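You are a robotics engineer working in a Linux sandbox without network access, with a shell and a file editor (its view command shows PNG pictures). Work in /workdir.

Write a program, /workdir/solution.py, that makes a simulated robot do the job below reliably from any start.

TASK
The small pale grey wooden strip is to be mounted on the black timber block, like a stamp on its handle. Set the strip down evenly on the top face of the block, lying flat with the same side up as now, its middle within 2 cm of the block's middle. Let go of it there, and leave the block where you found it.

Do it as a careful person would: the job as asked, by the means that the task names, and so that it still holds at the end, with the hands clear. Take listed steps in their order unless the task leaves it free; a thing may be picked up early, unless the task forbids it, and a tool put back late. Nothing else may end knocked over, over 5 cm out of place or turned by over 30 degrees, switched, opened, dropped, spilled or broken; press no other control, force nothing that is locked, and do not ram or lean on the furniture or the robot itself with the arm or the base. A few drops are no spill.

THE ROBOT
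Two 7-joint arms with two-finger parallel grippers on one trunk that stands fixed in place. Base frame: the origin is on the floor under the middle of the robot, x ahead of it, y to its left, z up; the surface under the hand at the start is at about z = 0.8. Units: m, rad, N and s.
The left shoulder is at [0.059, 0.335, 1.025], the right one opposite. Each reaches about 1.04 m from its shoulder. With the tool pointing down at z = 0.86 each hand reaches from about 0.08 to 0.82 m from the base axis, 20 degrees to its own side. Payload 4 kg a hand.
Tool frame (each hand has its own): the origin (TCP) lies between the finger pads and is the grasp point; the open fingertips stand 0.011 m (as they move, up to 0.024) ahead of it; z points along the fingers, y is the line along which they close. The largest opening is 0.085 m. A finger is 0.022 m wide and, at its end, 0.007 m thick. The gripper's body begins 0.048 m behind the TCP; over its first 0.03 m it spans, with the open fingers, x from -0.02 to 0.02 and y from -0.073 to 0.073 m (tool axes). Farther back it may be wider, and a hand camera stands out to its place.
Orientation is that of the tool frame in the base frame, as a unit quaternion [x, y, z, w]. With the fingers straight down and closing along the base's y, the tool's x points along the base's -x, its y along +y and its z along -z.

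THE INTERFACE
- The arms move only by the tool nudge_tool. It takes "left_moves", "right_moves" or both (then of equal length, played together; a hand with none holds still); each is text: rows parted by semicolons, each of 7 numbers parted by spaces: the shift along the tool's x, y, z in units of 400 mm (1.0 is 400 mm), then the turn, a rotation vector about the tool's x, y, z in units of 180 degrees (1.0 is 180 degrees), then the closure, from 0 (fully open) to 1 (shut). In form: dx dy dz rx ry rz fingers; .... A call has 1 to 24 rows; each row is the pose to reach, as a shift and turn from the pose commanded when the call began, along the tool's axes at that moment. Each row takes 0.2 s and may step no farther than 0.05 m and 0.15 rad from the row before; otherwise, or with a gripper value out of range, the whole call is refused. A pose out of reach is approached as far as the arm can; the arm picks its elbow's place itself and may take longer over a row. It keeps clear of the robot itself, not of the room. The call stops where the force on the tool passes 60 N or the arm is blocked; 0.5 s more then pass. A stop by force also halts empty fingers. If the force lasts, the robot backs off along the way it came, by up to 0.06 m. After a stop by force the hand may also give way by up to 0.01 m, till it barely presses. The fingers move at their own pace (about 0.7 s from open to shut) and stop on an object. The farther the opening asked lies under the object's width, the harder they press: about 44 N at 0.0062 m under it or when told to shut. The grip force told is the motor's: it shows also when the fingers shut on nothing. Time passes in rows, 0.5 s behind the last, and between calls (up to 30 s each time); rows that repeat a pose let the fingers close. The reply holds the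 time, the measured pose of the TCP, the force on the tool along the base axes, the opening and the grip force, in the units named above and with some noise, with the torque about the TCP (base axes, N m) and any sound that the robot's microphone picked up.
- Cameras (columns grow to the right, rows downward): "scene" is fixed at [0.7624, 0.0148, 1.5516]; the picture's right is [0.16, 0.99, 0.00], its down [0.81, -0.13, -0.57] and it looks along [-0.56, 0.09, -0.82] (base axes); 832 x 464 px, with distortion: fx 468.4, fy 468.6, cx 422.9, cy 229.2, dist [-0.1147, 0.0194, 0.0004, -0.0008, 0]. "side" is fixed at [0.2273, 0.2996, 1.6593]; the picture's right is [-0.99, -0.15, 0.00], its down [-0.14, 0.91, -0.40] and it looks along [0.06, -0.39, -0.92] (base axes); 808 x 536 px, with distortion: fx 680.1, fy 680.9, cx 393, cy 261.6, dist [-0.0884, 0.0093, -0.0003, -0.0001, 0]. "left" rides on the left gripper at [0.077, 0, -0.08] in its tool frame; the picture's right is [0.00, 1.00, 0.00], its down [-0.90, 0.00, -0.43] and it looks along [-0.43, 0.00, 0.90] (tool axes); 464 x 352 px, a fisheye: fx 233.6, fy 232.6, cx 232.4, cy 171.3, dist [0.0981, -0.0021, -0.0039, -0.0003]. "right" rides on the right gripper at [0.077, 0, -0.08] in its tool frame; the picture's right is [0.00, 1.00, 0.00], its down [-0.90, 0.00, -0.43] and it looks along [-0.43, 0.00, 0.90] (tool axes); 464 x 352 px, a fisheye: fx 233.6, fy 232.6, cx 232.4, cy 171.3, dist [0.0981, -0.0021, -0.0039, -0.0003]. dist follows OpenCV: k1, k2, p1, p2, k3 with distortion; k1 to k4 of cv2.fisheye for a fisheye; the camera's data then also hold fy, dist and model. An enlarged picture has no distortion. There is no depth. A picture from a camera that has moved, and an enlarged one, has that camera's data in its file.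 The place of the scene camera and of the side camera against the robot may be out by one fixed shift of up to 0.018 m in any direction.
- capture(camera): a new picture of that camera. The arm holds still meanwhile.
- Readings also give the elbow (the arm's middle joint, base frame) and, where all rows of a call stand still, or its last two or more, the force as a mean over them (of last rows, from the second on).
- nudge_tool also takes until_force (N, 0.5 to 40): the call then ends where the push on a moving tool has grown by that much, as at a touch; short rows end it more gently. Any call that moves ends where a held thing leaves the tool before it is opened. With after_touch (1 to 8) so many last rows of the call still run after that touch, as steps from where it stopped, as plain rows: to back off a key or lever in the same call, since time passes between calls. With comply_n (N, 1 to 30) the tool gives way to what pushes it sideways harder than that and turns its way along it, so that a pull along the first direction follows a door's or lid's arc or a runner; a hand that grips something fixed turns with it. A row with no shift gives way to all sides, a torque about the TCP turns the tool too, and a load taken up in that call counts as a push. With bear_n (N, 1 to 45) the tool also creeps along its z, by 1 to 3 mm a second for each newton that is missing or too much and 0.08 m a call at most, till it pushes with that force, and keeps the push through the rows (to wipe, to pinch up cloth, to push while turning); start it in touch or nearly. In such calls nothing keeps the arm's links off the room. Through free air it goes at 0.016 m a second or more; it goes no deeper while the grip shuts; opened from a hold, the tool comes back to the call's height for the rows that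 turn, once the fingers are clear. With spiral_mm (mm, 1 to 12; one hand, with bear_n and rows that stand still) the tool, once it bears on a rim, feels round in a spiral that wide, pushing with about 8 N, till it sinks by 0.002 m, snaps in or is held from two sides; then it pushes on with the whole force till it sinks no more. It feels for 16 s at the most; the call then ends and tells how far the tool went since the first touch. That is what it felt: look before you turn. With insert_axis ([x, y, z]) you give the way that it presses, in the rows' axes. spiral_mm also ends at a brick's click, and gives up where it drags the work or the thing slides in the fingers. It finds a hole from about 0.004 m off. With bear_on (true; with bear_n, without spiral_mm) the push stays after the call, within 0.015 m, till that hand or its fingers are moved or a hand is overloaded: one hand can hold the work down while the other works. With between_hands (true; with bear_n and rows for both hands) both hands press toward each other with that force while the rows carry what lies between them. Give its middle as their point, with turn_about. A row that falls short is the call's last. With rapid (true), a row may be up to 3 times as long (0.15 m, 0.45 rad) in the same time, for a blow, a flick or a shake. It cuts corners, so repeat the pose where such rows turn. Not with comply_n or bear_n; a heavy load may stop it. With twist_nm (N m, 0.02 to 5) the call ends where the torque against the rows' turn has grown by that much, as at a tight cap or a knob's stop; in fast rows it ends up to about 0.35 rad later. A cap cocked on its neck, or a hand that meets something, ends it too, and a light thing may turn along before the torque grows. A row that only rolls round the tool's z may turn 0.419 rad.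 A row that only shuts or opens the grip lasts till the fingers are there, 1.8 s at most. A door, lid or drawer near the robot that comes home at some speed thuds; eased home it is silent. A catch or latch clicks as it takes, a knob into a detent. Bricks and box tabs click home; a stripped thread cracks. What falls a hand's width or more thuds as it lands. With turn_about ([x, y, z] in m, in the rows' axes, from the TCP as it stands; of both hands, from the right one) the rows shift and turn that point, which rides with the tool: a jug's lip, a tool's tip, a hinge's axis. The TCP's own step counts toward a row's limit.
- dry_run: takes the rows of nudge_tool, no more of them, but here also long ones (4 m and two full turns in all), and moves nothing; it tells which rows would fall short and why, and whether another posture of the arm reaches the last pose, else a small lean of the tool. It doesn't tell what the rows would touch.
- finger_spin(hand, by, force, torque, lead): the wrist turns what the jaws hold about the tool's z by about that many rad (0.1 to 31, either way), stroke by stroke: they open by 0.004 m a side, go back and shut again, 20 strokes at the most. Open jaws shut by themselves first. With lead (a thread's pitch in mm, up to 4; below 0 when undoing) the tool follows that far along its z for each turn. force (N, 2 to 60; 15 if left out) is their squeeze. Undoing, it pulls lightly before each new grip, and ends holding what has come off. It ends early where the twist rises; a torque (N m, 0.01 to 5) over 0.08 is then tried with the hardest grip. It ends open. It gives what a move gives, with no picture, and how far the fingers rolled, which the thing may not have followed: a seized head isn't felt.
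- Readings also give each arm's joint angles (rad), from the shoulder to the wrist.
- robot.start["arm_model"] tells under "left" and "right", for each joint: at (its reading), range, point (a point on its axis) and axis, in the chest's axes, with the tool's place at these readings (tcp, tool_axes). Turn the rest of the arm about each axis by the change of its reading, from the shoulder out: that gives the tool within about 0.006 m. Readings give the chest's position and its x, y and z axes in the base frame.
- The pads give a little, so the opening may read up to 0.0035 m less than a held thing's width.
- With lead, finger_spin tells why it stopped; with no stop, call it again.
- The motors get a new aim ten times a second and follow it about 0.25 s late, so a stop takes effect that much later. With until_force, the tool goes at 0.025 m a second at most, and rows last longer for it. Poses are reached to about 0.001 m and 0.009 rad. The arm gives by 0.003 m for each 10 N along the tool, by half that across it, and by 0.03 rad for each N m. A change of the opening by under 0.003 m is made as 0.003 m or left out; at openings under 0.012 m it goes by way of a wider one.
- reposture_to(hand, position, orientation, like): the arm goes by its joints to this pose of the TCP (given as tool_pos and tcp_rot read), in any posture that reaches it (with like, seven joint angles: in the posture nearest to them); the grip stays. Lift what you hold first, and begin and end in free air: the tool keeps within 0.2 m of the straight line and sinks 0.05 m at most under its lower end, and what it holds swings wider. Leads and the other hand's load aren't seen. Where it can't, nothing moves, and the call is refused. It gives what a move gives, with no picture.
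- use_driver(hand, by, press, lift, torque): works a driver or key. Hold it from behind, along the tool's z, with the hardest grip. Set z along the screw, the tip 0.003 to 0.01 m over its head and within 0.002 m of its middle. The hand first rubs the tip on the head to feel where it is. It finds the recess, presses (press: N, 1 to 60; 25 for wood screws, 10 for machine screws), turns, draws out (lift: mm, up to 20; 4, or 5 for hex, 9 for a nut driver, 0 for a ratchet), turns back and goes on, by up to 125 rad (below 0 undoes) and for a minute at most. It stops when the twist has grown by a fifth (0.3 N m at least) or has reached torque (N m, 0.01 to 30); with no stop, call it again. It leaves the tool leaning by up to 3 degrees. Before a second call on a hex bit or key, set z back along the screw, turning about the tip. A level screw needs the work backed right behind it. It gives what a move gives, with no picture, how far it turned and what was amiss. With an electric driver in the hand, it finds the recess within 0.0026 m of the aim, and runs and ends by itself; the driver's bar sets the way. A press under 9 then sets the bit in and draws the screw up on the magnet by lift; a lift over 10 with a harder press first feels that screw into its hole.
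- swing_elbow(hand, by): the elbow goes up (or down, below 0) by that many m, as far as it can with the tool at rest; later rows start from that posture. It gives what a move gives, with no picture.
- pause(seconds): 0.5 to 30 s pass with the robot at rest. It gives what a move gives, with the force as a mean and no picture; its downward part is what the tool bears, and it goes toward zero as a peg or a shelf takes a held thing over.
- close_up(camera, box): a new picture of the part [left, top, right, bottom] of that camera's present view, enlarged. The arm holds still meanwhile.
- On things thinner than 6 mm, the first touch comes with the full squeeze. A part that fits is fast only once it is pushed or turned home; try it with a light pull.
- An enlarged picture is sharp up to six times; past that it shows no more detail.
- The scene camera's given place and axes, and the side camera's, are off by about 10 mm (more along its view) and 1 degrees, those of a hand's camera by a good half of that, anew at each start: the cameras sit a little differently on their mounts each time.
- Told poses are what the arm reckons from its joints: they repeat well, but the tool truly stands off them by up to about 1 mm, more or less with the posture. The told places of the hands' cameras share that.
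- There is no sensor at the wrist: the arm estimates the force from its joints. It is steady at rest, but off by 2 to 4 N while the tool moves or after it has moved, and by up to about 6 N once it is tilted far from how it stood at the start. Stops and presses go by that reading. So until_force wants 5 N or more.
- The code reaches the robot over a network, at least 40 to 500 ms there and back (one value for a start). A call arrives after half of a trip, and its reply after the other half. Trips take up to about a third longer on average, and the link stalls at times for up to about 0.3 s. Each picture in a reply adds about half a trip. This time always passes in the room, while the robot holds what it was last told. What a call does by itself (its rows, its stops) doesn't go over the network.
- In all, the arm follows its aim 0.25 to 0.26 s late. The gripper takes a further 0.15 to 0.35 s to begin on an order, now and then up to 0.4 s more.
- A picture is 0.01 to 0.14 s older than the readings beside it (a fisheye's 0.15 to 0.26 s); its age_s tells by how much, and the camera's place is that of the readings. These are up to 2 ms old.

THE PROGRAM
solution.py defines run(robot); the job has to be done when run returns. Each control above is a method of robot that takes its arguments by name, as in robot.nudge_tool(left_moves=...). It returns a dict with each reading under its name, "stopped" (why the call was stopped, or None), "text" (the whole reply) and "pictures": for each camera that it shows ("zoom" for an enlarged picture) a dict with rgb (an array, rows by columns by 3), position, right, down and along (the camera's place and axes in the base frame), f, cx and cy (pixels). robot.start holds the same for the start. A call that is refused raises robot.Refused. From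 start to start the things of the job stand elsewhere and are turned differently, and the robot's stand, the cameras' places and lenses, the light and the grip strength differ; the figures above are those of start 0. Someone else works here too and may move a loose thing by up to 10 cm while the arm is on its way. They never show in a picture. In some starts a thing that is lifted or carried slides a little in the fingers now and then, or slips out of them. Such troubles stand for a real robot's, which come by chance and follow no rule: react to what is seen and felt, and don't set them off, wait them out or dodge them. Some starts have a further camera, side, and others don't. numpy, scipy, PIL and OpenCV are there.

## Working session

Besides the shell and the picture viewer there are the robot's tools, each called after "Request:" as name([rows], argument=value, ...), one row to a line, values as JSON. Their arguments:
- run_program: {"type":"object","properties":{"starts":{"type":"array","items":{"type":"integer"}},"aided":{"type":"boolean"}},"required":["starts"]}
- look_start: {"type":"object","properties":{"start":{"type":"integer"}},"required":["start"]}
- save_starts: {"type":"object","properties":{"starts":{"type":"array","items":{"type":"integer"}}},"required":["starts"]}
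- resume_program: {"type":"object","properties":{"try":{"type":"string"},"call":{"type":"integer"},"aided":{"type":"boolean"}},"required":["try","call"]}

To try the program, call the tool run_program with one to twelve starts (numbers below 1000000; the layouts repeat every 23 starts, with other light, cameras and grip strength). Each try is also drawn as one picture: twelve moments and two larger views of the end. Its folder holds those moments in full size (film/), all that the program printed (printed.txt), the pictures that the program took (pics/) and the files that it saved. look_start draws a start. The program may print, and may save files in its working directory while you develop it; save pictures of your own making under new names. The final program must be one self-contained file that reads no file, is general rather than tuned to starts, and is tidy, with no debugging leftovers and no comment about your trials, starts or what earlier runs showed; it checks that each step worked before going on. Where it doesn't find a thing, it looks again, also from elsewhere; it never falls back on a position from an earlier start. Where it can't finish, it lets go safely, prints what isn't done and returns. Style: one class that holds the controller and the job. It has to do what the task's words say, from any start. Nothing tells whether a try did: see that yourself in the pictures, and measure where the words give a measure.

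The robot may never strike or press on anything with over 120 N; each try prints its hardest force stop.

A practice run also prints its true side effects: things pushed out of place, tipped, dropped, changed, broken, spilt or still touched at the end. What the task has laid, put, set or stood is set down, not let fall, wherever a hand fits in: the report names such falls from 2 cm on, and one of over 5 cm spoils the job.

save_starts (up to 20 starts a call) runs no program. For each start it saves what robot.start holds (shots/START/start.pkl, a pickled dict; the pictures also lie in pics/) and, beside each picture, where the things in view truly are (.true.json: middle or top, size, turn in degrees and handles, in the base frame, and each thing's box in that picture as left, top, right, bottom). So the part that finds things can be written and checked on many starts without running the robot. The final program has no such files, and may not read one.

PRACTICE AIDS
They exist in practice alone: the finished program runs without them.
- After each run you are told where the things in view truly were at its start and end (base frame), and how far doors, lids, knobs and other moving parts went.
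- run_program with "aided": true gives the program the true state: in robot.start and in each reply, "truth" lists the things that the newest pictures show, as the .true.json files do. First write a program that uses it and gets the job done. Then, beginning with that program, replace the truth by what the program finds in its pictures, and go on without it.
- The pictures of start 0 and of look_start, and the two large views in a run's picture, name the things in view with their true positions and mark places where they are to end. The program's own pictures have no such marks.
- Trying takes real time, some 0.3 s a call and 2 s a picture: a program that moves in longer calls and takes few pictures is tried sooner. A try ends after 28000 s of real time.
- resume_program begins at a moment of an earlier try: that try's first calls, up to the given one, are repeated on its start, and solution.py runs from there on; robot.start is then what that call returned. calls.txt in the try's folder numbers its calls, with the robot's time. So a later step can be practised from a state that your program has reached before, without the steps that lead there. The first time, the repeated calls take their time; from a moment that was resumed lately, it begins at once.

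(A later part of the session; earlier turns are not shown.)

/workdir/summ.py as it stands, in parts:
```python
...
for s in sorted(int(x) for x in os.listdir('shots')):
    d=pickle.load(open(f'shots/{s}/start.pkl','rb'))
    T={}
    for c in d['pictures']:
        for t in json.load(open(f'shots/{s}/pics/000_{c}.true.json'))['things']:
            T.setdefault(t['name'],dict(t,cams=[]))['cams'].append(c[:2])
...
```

```bash
cd /workdir; mkdir -p v; cat > mont.py <<'E'
import pickle,json,sys,numpy as np,cv2
def load(s): return pickle.load(open(f'shots/{s}/start.pkl','rb'))
def truth(s,c): return {t['name']:t for t in json.load(open(f'shots/{s}/pics/000_{c}.true.json'))['things']}
def grid(ims,n):
    h=max(i.shape[0] for i in ims); w=max(i.shape[1] for i in ims)
    r=(len(ims)+n-1)//n
    o=np.zeros((r*h,n*w,3),np.uint8)
    for k,i in enumerate(ims): o[k//n*h:k//n*h+i.shape[0],k%n*w:k%n*w+i.shape[1]]=i
    return o
if __name__=='__main__':
    c=sys.argv[1]; ims=[]
    for s in map(int,sys.argv[3:]):
        im=load(s)['pictures'][c]['rgb'][...,::-1].copy()
        cv2.putText(im,str(s),(5,20),0,.7,(0,255,255),2); ims.append(im)
    cv2.imwrite('v/m.png',grid(ims,int(sys.argv[2])))
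E
python3 mont.py scene 2 0 1 2 3 4 5; cp v/m.png v/m1.png; python3 mont.py right 4 0 1 2 3 4 5 6 7 8 9 10 11; cp v/m.png v/m2.png;python3 mont.py left 4 0 1 2 3 4 5 6 7 8 9 10 11; cp v/m.png v/m3.png
```

```text
(no output)
```

View /workdir/v/m1.png

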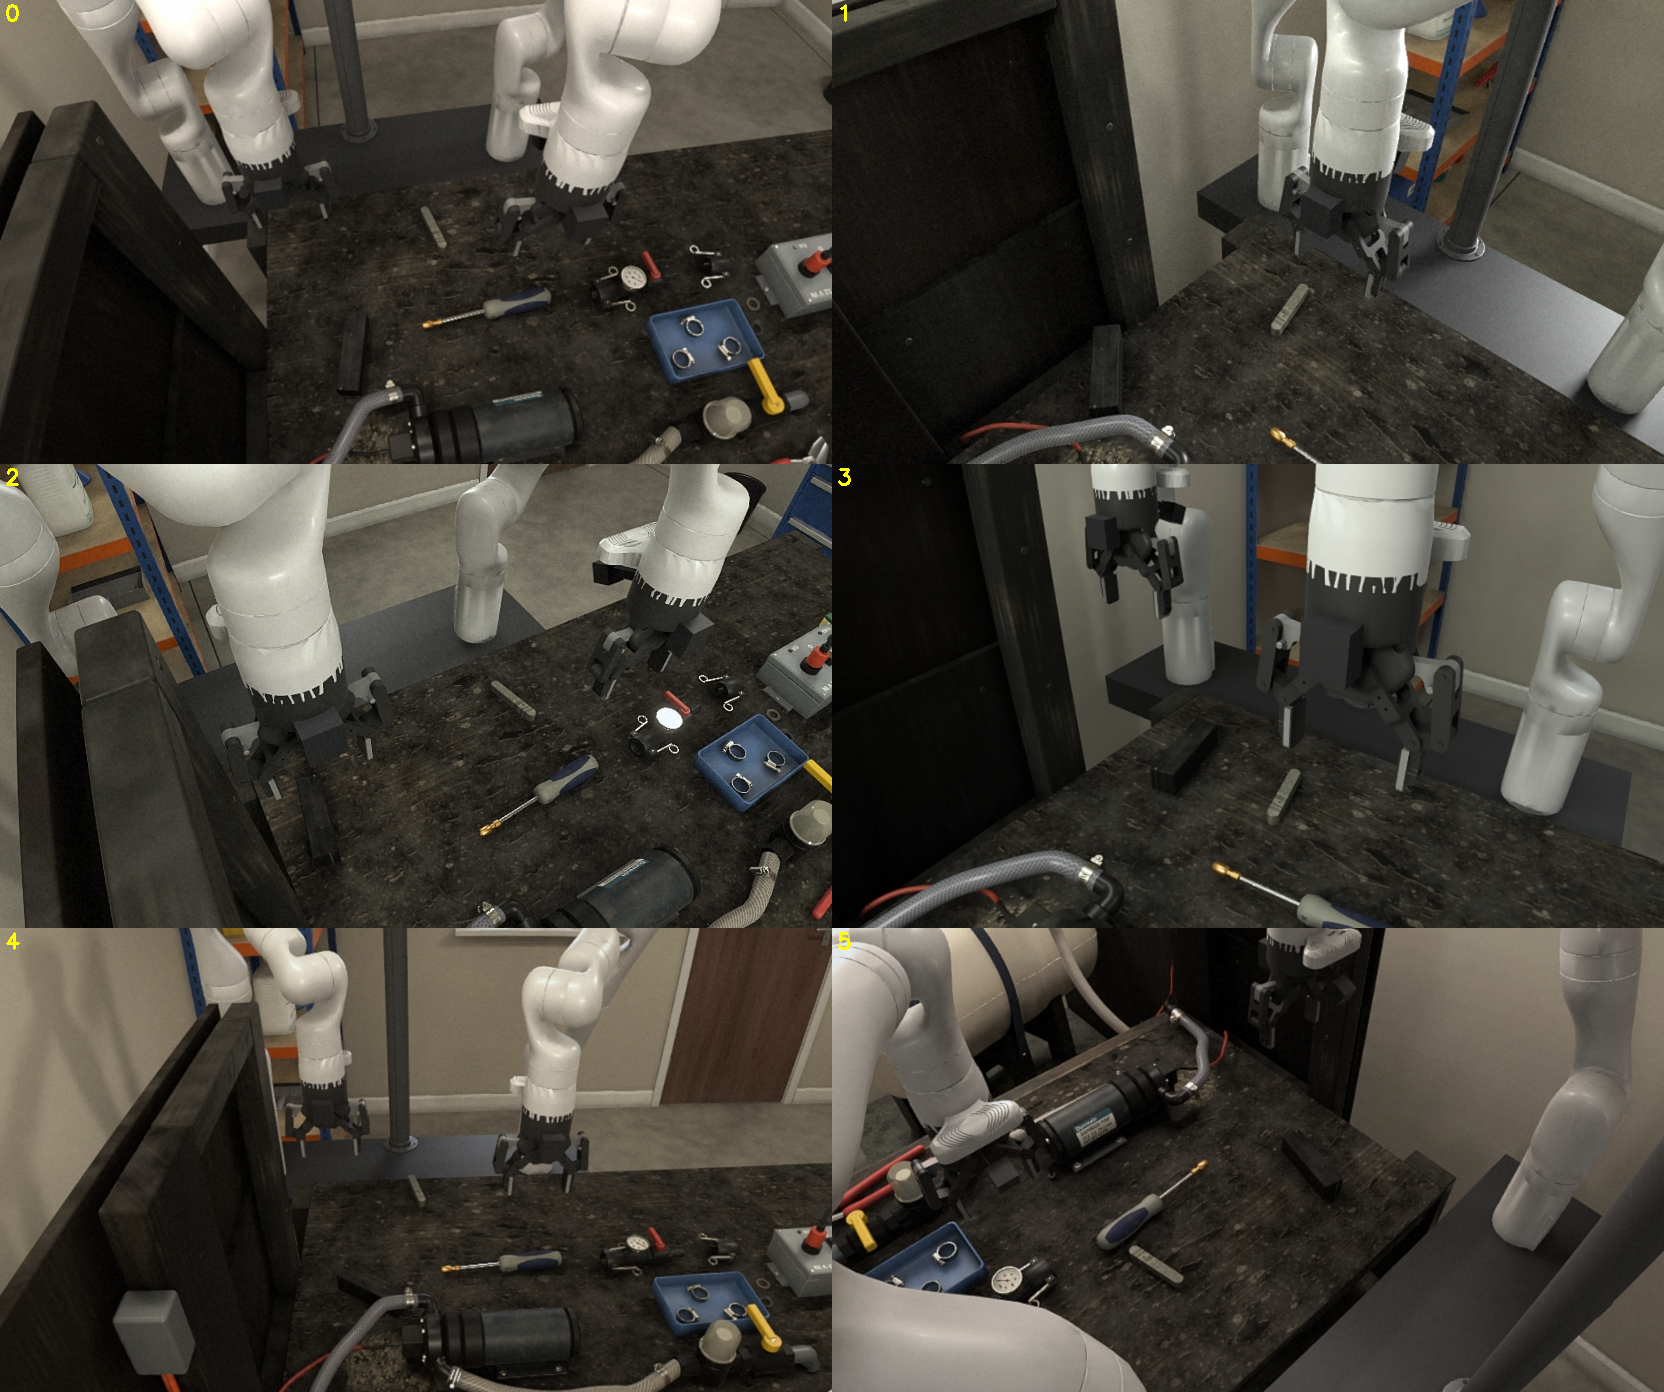

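View /workdir/v/m2.png

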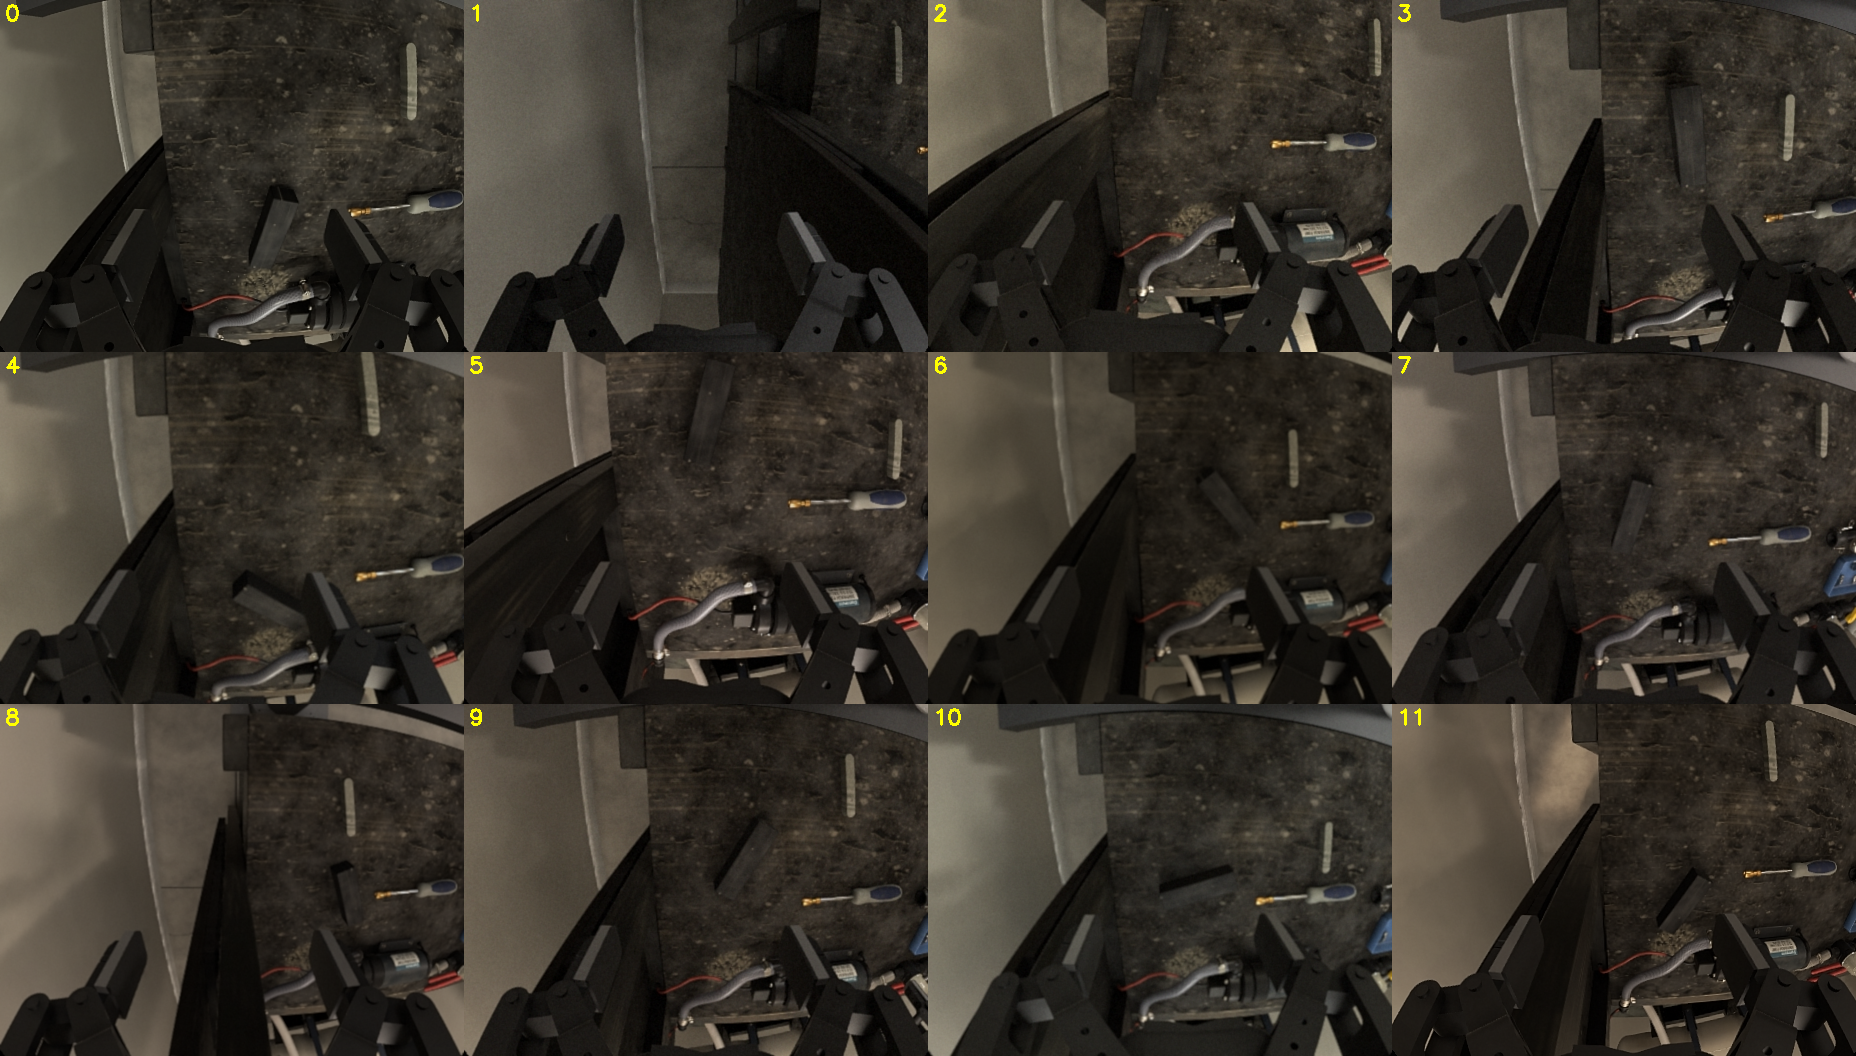

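```bash
cd /workdir; python3 mont.py scene 3 8 14 15 17 18 21 24 37 20; cp v/m.png v/m1.png; python3 mont.py side 3 1 8 14 17 18 21; cp v/m.png v/m2.png
```

```text
(no output)
```

View /workdir/v/m1.png

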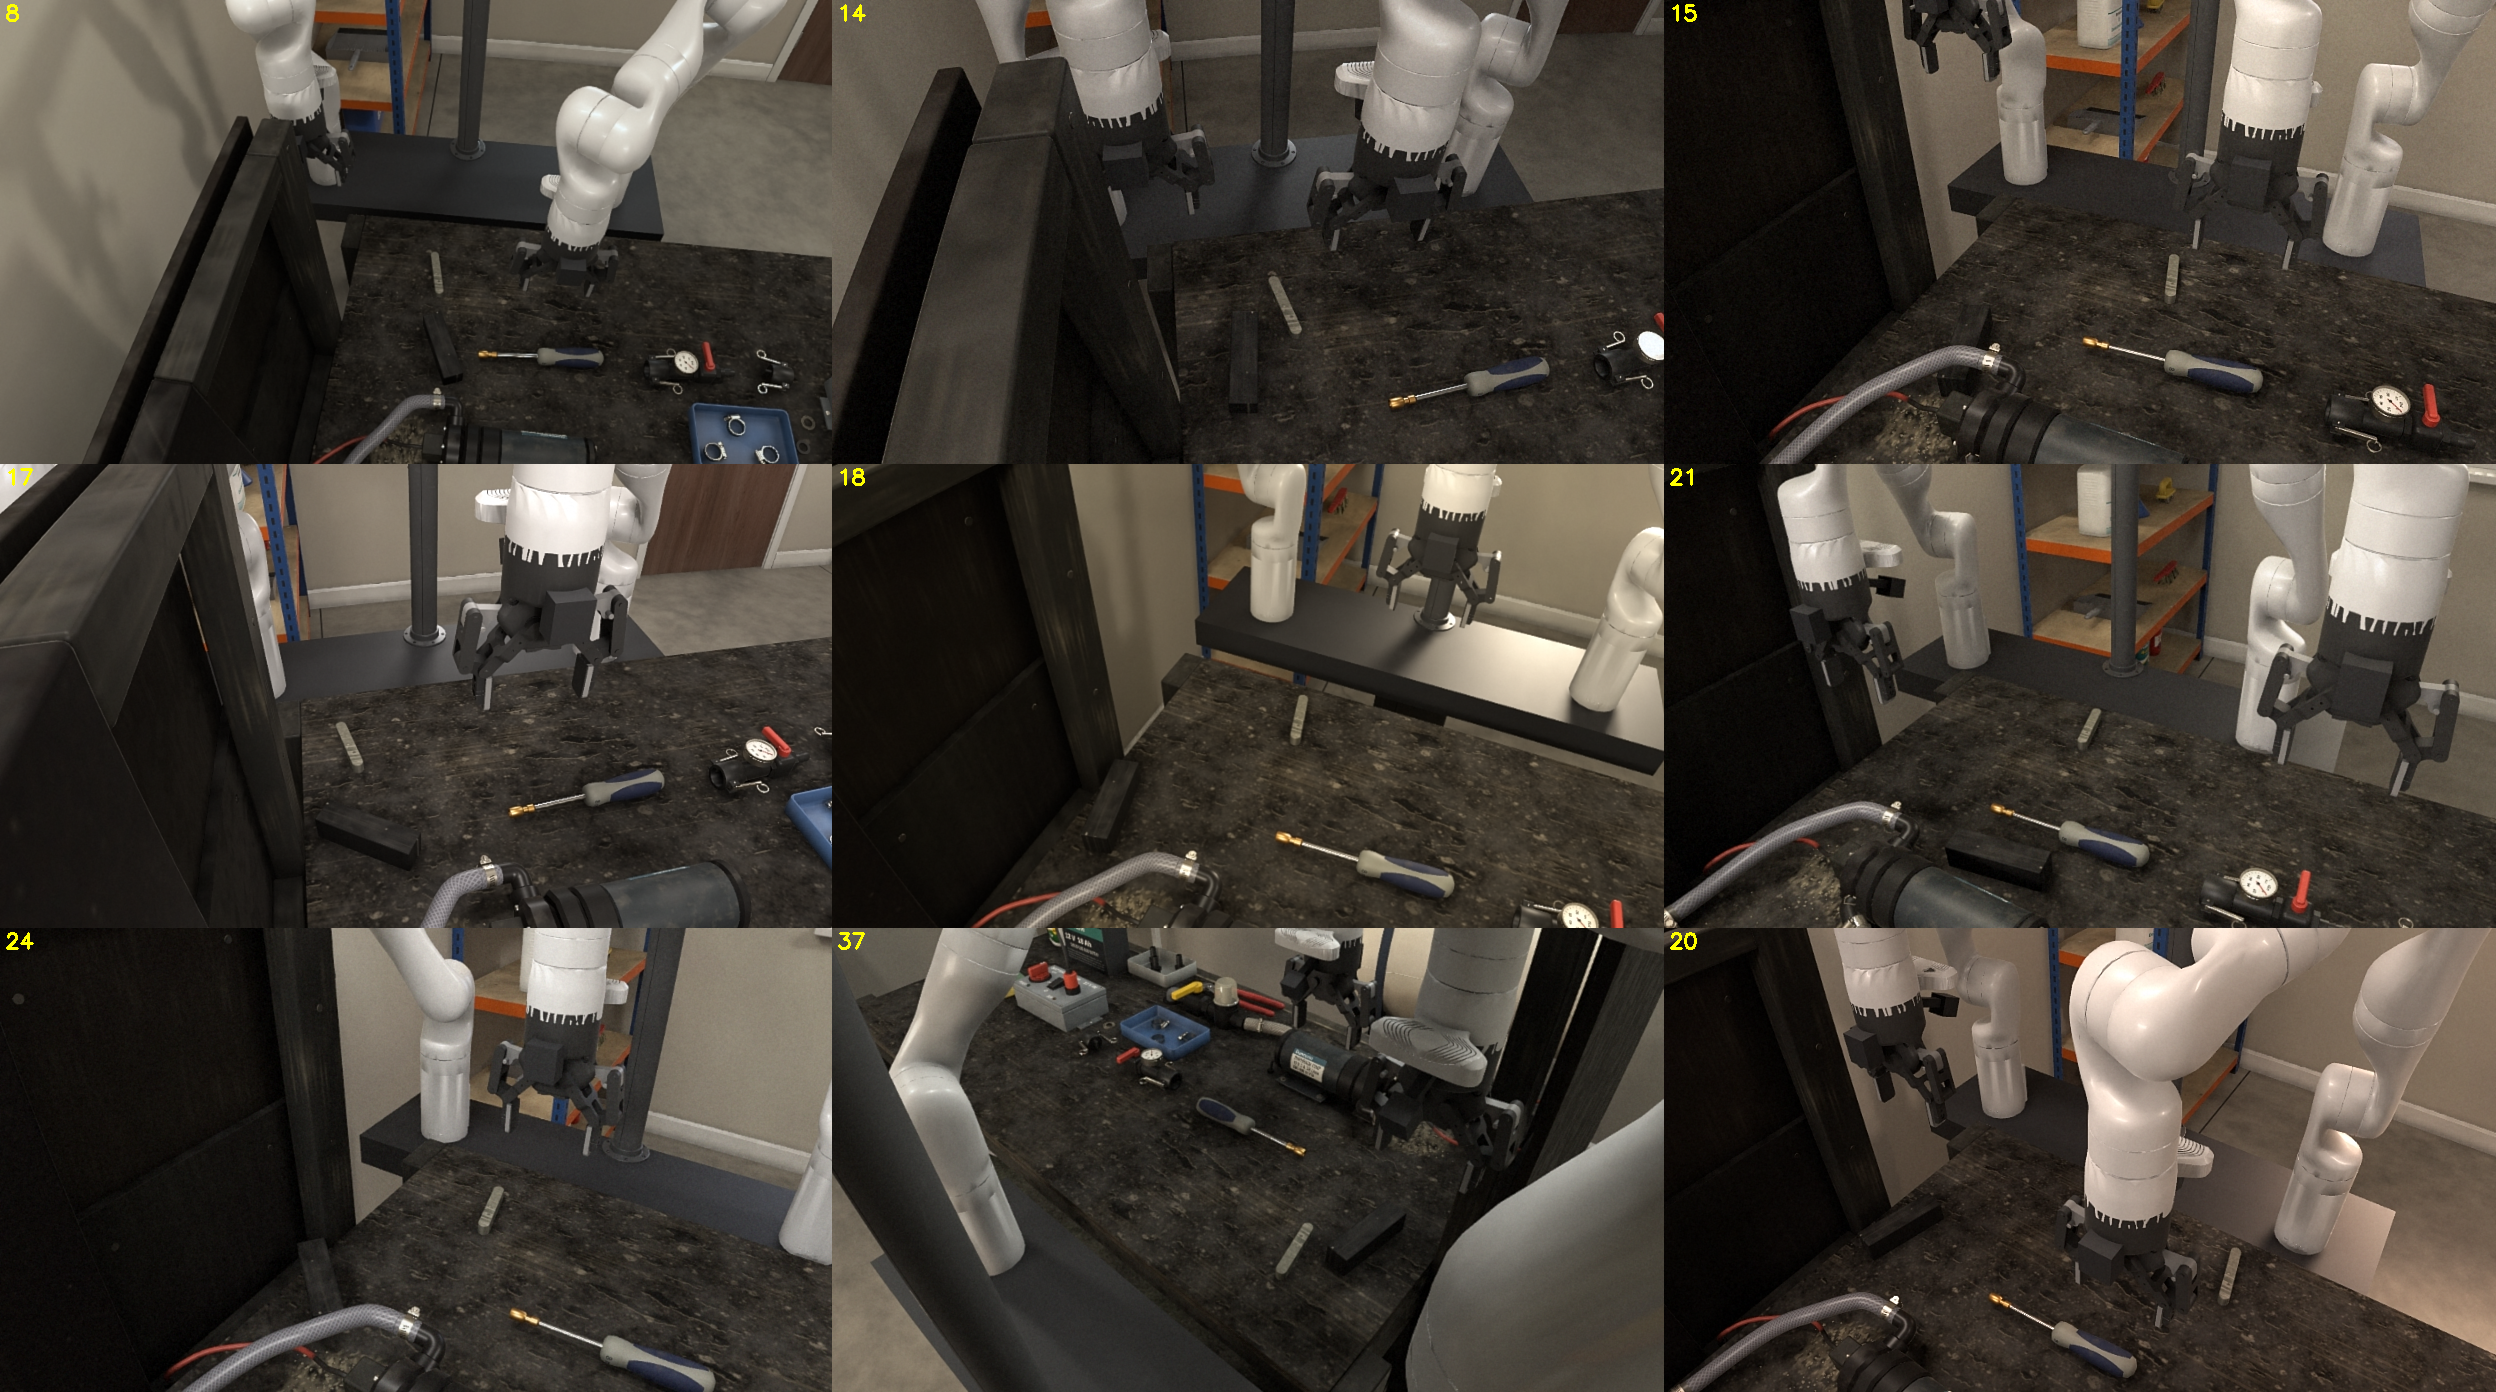

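View /workdir/v/m2.png

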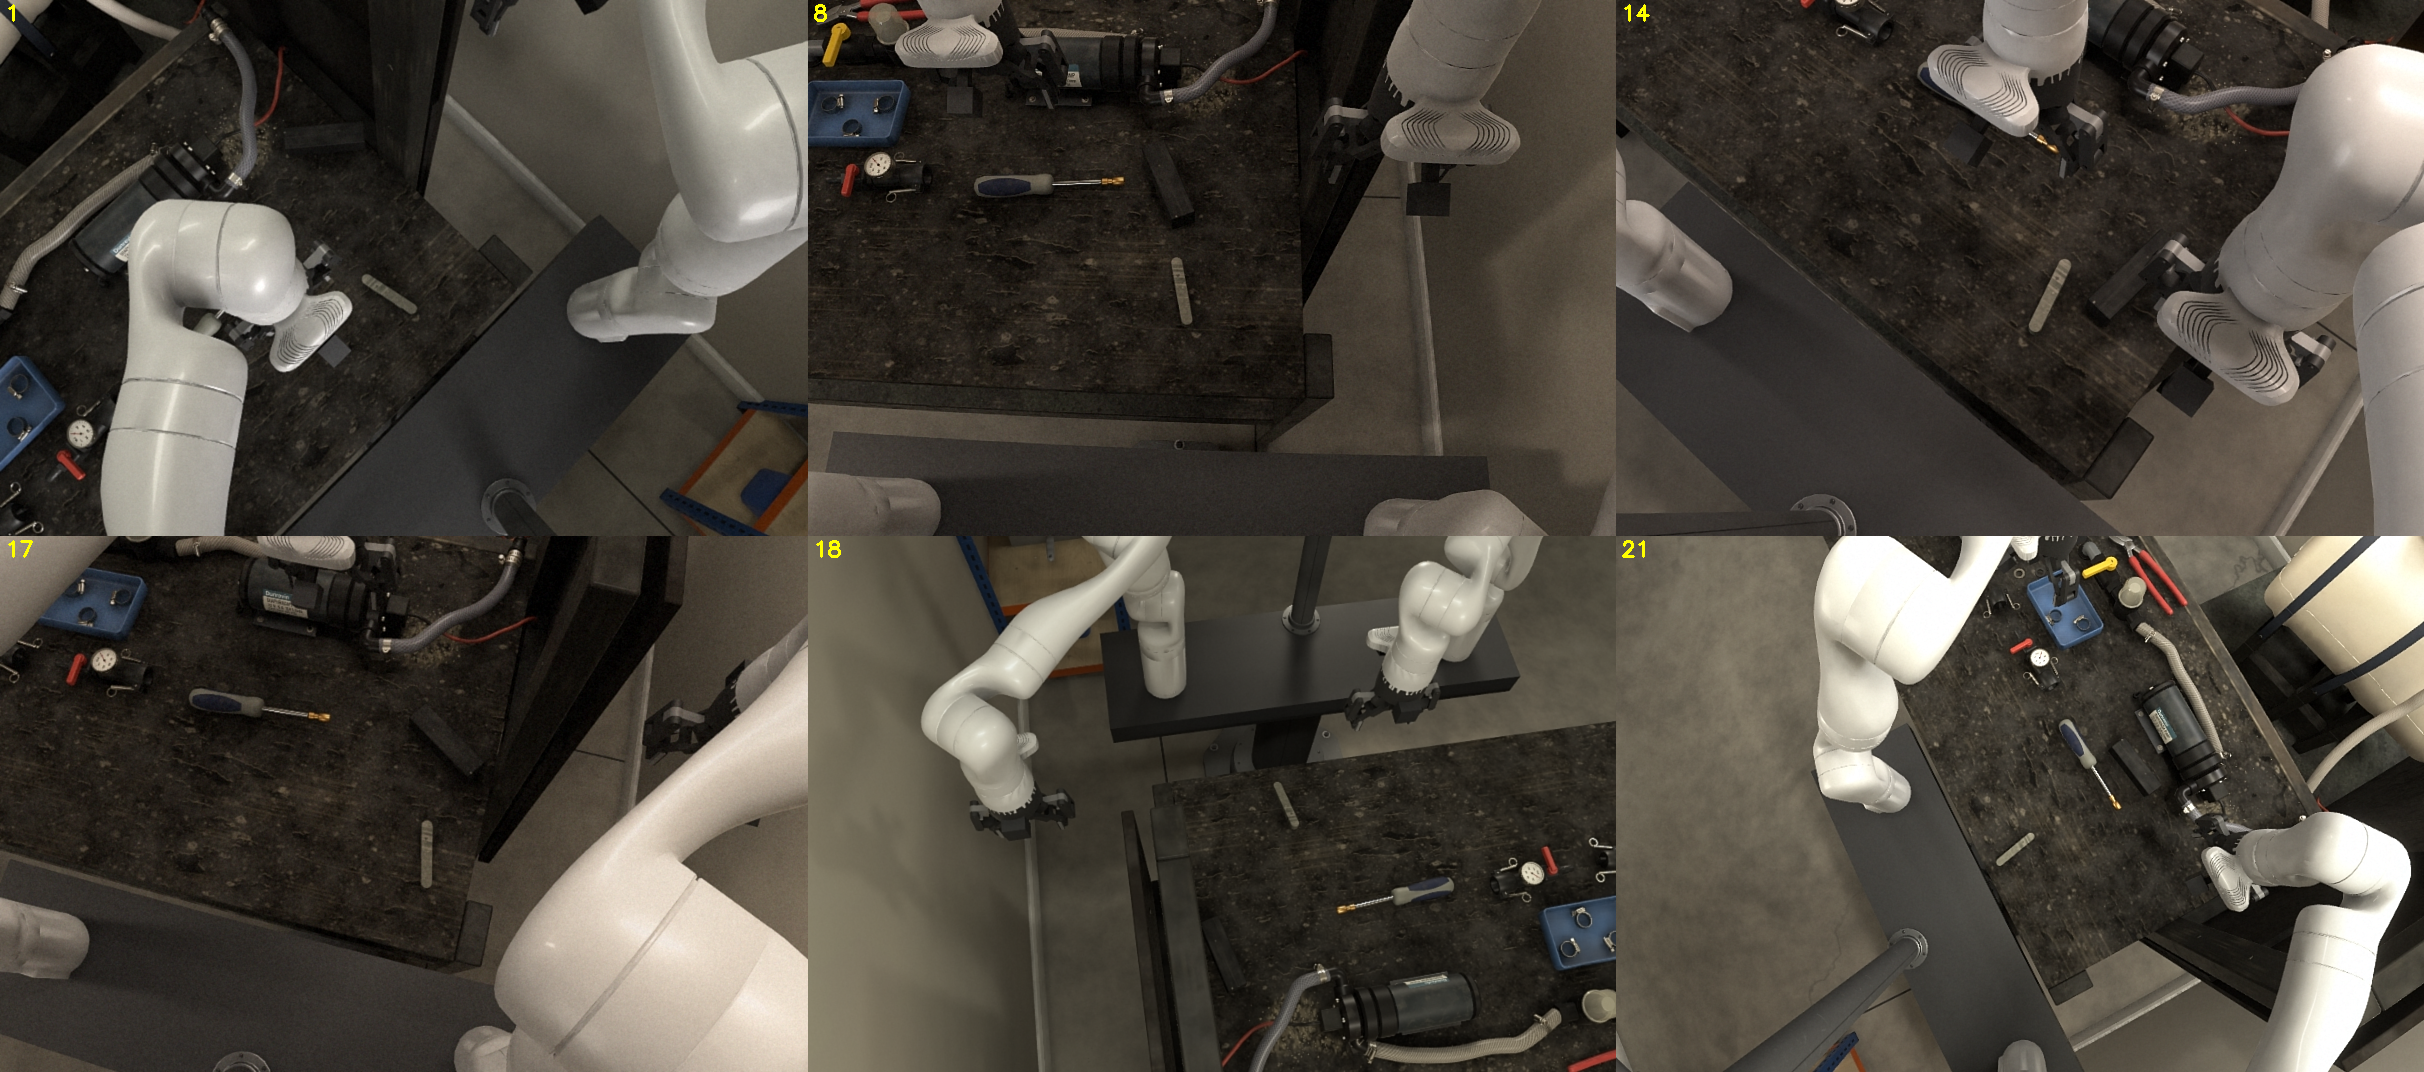

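```bash
cd /workdir; cat > cam.py <<'E'
import numpy as np,cv2
def project(p,P):
    P=np.asarray(P,float); d=P-np.asarray(p['position'])
    x=d@np.asarray(p['right']); y=d@np.asarray(p['down']); z=d@np.asarray(p['along'])
    k=p.get('dist'); m=p.get('model')
    fy=p.get('fy',p['f'])
    if m=='fisheye':
        r=np.hypot(x,y)+1e-12; t=np.arctan2(r,z); t2=t*t
        s=t*(1+t2*(k[0]+t2*(k[1]+t2*(k[2]+t2*k[3]))))/r
        u,v=x*s,y*s; ok=t<1.35
    else:
        zz=np.maximum(z,1e-6); u,v=x/zz,y/zz; r2=u*u+v*v; ok=(z>0)&(r2<1.8)
        if k is not None:
            s=1+r2*(k[0]+r2*(k[1]+r2*k[4]))
            u,v=u*s+2*k[2]*u*v+k[3]*(r2+2*u*u), v*s+k[2]*(r2+2*v*v)+2*k[3]*u*v
    return np.stack([np.where(ok,p['f']*u+p['cx'],-1e4),np.where(ok,fy*v+p['cy'],-1e4)],-1)
def ortho(p,z,x0=0.1,x1=0.95,y0=-0.5,y1=0.5,res=0.002):
    xs=np.arange(x1,x0,-res); ys=np.arange(y1,y0,-res)
    X,Y=np.meshgrid(xs,ys,indexing='ij')
    uv=project(p,np.stack([X,Y,np.full_like(X,z)],-1)).astype(np.float32)
    return cv2.remap(p['rgb'],uv[...,0],uv[...,1],cv2.INTER_LINEAR)
def gam(im,g=0.6,k=1.3): return (np.clip((im/255.)**g*k,0,1)*255).astype(np.uint8)
E
python3 - <<'E'
from mont import *
for s in range(23):
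    T={}
    for c in load(s)['pictures']: T.update(truth(s,c))
    a=T.get('pump outlet clamp screw',{}).get('centre'); b=T['timber offcut']['centre']; st=T['wooden packer']['centre']
    w=T.get('pump wire',{}).get('corners')
    print(s,a,w and w[1],'blk rel',np.round(np.array(b)-a,3)[:2] if a else None,T['timber offcut']['yaw'],'strip rel',np.round(np.array(st)-a,3)[:2] if a else None, T.get('nut driver',{}).get('centre'),T.get('nut driver',{}).get('yaw'),T.get('gauge coupler',{}).get('centre'))
E
```

```text
0 [0.584, -0.006, 0.855] [0.75, -0.222, 0.784] blk rel [-0.072 -0.05 ] 168.0 strip rel [-0.288  0.12 ] [0.478, 0.172, 0.816] 94.0 [0.482, 0.44, 0.827]
1 None [0.75, -0.272, 0.784] blk rel None -129.0 strip rel None [0.478, 0.122, 0.816] 94.0 [0.482, 0.39, 0.827]
2 [0.584, -0.006, 0.855] [0.75, -0.222, 0.784] blk rel [-0.228 -0.127] -10.0 strip rel [-0.282  0.251] [0.478, 0.172, 0.816] 94.0 [0.482, 0.44, 0.827]
3 [0.584, -0.006, 0.855] None blk rel [-0.236 -0.087] -169.0 strip rel [-0.25   0.064] [0.478, 0.172, 0.816] 94.0 [0.482, 0.44, 0.827]
4 [0.584, -0.006, 0.855] None blk rel [-0.055 -0.058] 54.0 strip rel [-0.349  0.034] [0.478, 0.172, 0.816] 94.0 [0.482, 0.44, 0.827]
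5 [0.584, -0.056, 0.855] None blk rel [-0.221 -0.058] 167.0 strip rel [-0.196  0.247] [0.478, 0.122, 0.816] 94.0 [0.482, 0.39, 0.827]
6 [0.634, -0.006, 0.855] [0.8, -0.222, 0.784] blk rel [-0.14  -0.042] -139.0 strip rel [-0.22   0.067] [0.528, 0.172, 0.816] 94.0 [0.532, 0.44, 0.827]
7 [0.584, -0.056, 0.855] None blk rel [-0.153 -0.077] -16.0 strip rel [-0.317  0.263] [0.478, 0.122, 0.816] 94.0 [0.482, 0.39, 0.827]
8 [0.634, -0.006, 0.855] [0.8, -0.222, 0.784] blk rel [-0.103  0.001] 23.0 strip rel [-0.265 -0.026] [0.528, 0.172, 0.816] 94.0 [0.532, 0.44, 0.827]
9 [0.584, -0.006, 0.855] None blk rel [-0.18  -0.049] 152.0 strip rel [-0.302  0.113] [0.478, 0.172, 0.816] 94.0 [0.482, 0.44, 0.827]
10 [0.584, -0.056, 0.855] [0.75, -0.272, 0.784] blk rel [-0.13  -0.045] 108.0 strip rel [-0.203  0.191] [0.478, 0.122, 0.816] 94.0 [0.482, 0.39, 0.827]
11 [0.634, -0.006, 0.855] None blk rel [-0.043 -0.047] -28.0 strip rel [-0.316  0.08 ] [0.528, 0.172, 0.816] 94.0 [0.532, 0.44, 0.827]
12 [0.584, -0.006, 0.855] None blk rel [-0.081 -0.04 ] 20.0 strip rel [-0.291  0.046] [0.478, 0.172, 0.816] 94.0 [0.482, 0.44, 0.827]
13 [0.634, -0.056, 0.855] [0.8, -0.272, 0.784] blk rel [-0.167 -0.12 ] 105.0 strip rel [-0.352  0.218] [0.528, 0.122, 0.816] 94.0 [0.532, 0.39, 0.827]
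14 [0.584, -0.006, 0.855] [0.75, -0.222, 0.784] blk rel [-0.182 -0.106] -8.0 strip rel [-0.26 -0.04] [0.478, 0.172, 0.816] 94.0 None
15 [0.634, -0.056, 0.855] None blk rel [-0.027 -0.063] -162.0 strip rel [-0.272  0.133] [0.528, 0.122, 0.816] 94.0 [0.532, 0.39, 0.827]
16 [0.634, 0.044, 0.855] None blk rel [-0.118 -0.069] 82.0 strip rel [-0.223  0.046] [0.528, 0.222, 0.816] 94.0 [0.532, 0.49, 0.827]
17 None [0.75, -0.272, 0.784] blk rel None 56.0 strip rel None [0.478, 0.122, 0.816] 94.0 None
18 [0.734, -0.156, 0.855] None blk rel [-0.053 -0.15 ] -166.0 strip rel [-0.317  0.016] [0.628, 0.022, 0.816] 94.0 [0.632, 0.29, 0.827]
19 [0.584, -0.006, 0.855] [0.75, -0.222, 0.784] blk rel [-0.116 -0.058] 49.0 strip rel [-0.304  0.059] [0.478, 0.172, 0.816] 94.0 [0.482, 0.44, 0.827]
20 [0.584, -0.056, 0.855] [0.75, -0.272, 0.784] blk rel [-0.119 -0.133] 167.0 strip rel [-0.322  0.328] [0.478, 0.122, 0.816] 94.0 [0.482, 0.39, 0.827]
21 [0.584, -0.006, 0.855] [0.75, -0.222, 0.784] blk rel [-0.026  0.129] -81.0 strip rel [-0.331  0.092] None None [0.482, 0.44, 0.827]
22 [0.634, 0.044, 0.855] None blk rel [-0.13  -0.091] 89.0 strip rel [-0.199  0.117] [0.528, 0.222, 0.816] 94.0 [0.532, 0.49, 0.827]
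```

```bash
cd /workdir; cat >> mont.py <<'E'
OFF={0:(0,0),1:(0,-.05),2:(0,0),3:(0,0),4:(0,0),5:(0,-.05),6:(.05,0),7:(0,-.05),8:(.05,0),9:(0,0),10:(0,-.05),11:(.05,0),12:(0,0),13:(.05,-.05),14:(0,0),15:(.05,-.05),16:(.05,.05),17:(0,-.05),18:(.15,-.15),19:(0,0),20:(0,-.05),21:(0,0),22:(.05,.05)}
def alltruth(s):
    T={}
    for c in load(s)['pictures']: T.update(truth(s,c))
    return T
def corners(t,L,W):
    a=np.radians(t['yaw']); u=np.array([np.cos(a),np.sin(a)]); v=np.array([-u[1],u[0]])
    return np.array([t['centre'][:2]+i*L/2*u+j*W/2*v for i,j in((1,1),(1,-1),(-1,-1),(-1,1))])
E
python3 - <<'E'
from mont import *
from cam import *
st=[]
res=0.001
for s in range(40):
    d=load(s); ox,oy=OFF[s%23]
    for c in ['side','scene']:
        o=ortho(d['pictures'][c],0.8,0.0+ox,1.0+ox,-0.5+oy,0.6+oy,res)[:1000,:1100].astype(np.float32)
        o[o.sum(2)==0]=np.nan
        st.append(o.astype(np.float16))
m=np.zeros((1000,1100,3))
for r in range(0,1000,100): m[r:r+100]=np.nanmedian(np.array([o[r:r+100] for o in st],np.float32),0)
im=gam(np.nan_to_num(m))[...,::-1].copy()
for x in np.arange(0,1.01,.1):
    r=int((1-x)/res); cv2.line(im,(0,r),(1100,r),(0,120,120),1); cv2.putText(im,'%.1f'%x,(0,r),0,.5,(0,255,255))
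for y in np.arange(-.5,.61,.1):
    r=int((.6-y)/res); cv2.line(im,(r,0),(r,1100),(0,120,120),1); cv2.putText(im,'%.1f'%y,(r,15),0,.5,(0,255,255))
for s in range(23):
    T=alltruth(s); o=np.array(OFF[s])
    for n,L,W,col in(('timber offcut',.128,.036,(0,0,255)),('wooden packer',.033,.096,(0,255,0))):
        c=corners(T[n],L,W)-o
        pts=np.stack([(.6-c[:,1])/res,(1-c[:,0])/res],1).astype(np.int32)
        cv2.polylines(im,[pts],True,col,1); cv2.putText(im,str(s),tuple(pts.mean(0).astype(int)),0,.45,col)
cv2.imwrite('v/m1.png',im)
E
```

```text
(no output)
```

View /workdir/v/m1.png

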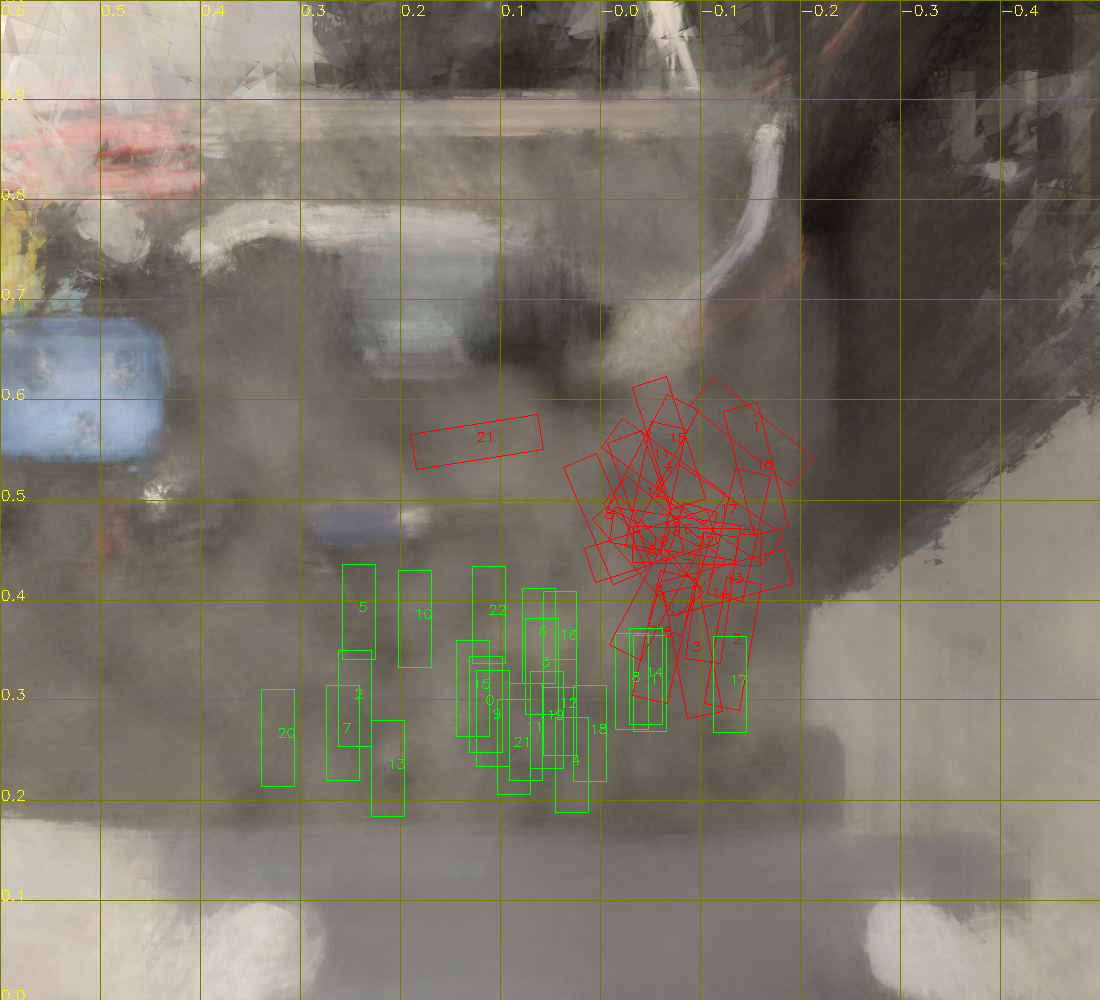

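```bash
cd /workdir; cat > wall.py <<'E'
from mont import *
from cam import *
def box(im,p,lo,hi,col):
    import itertools
    C=np.array(list(itertools.product(*zip(lo,hi))))
    for i in range(8):
        for b in (1,2,4):
            if not i&b:
                L=np.linspace(C[i],C[i|b],40); uv=project(p,L)
                for a,c in zip(uv[:-1],uv[1:]):
                    if a[0]>-5e3 and c[0]>-5e3: cv2.line(im,tuple(np.round(a).astype(int)),tuple(np.round(c).astype(int)),col,1)
if __name__=='__main__':
    ims=[]
    for s,c in [(4,'scene'),(8,'scene'),(18,'scene'),(24,'scene'),(17,'side'),(5,'scene')]:
        p=load(s)['pictures'][c]; o=np.array(OFF[s%23]+(0,))
        im=gam(p['rgb'],.5,1.3)[...,::-1].copy()
        box(im,p,np.array([0.40,-0.255,0.8])+o,np.array([0.47,-0.205,1.3])+o,(0,255,0))
        box(im,p,np.array([0.17,-0.205,0.8])+o,np.array([0.9,1,0.8])+o,(0,0,255))
        ims.append(im)
    cv2.imwrite('v/m1.png',grid(ims,2))
E
python3 wall.py
```

```text
(no output)
```

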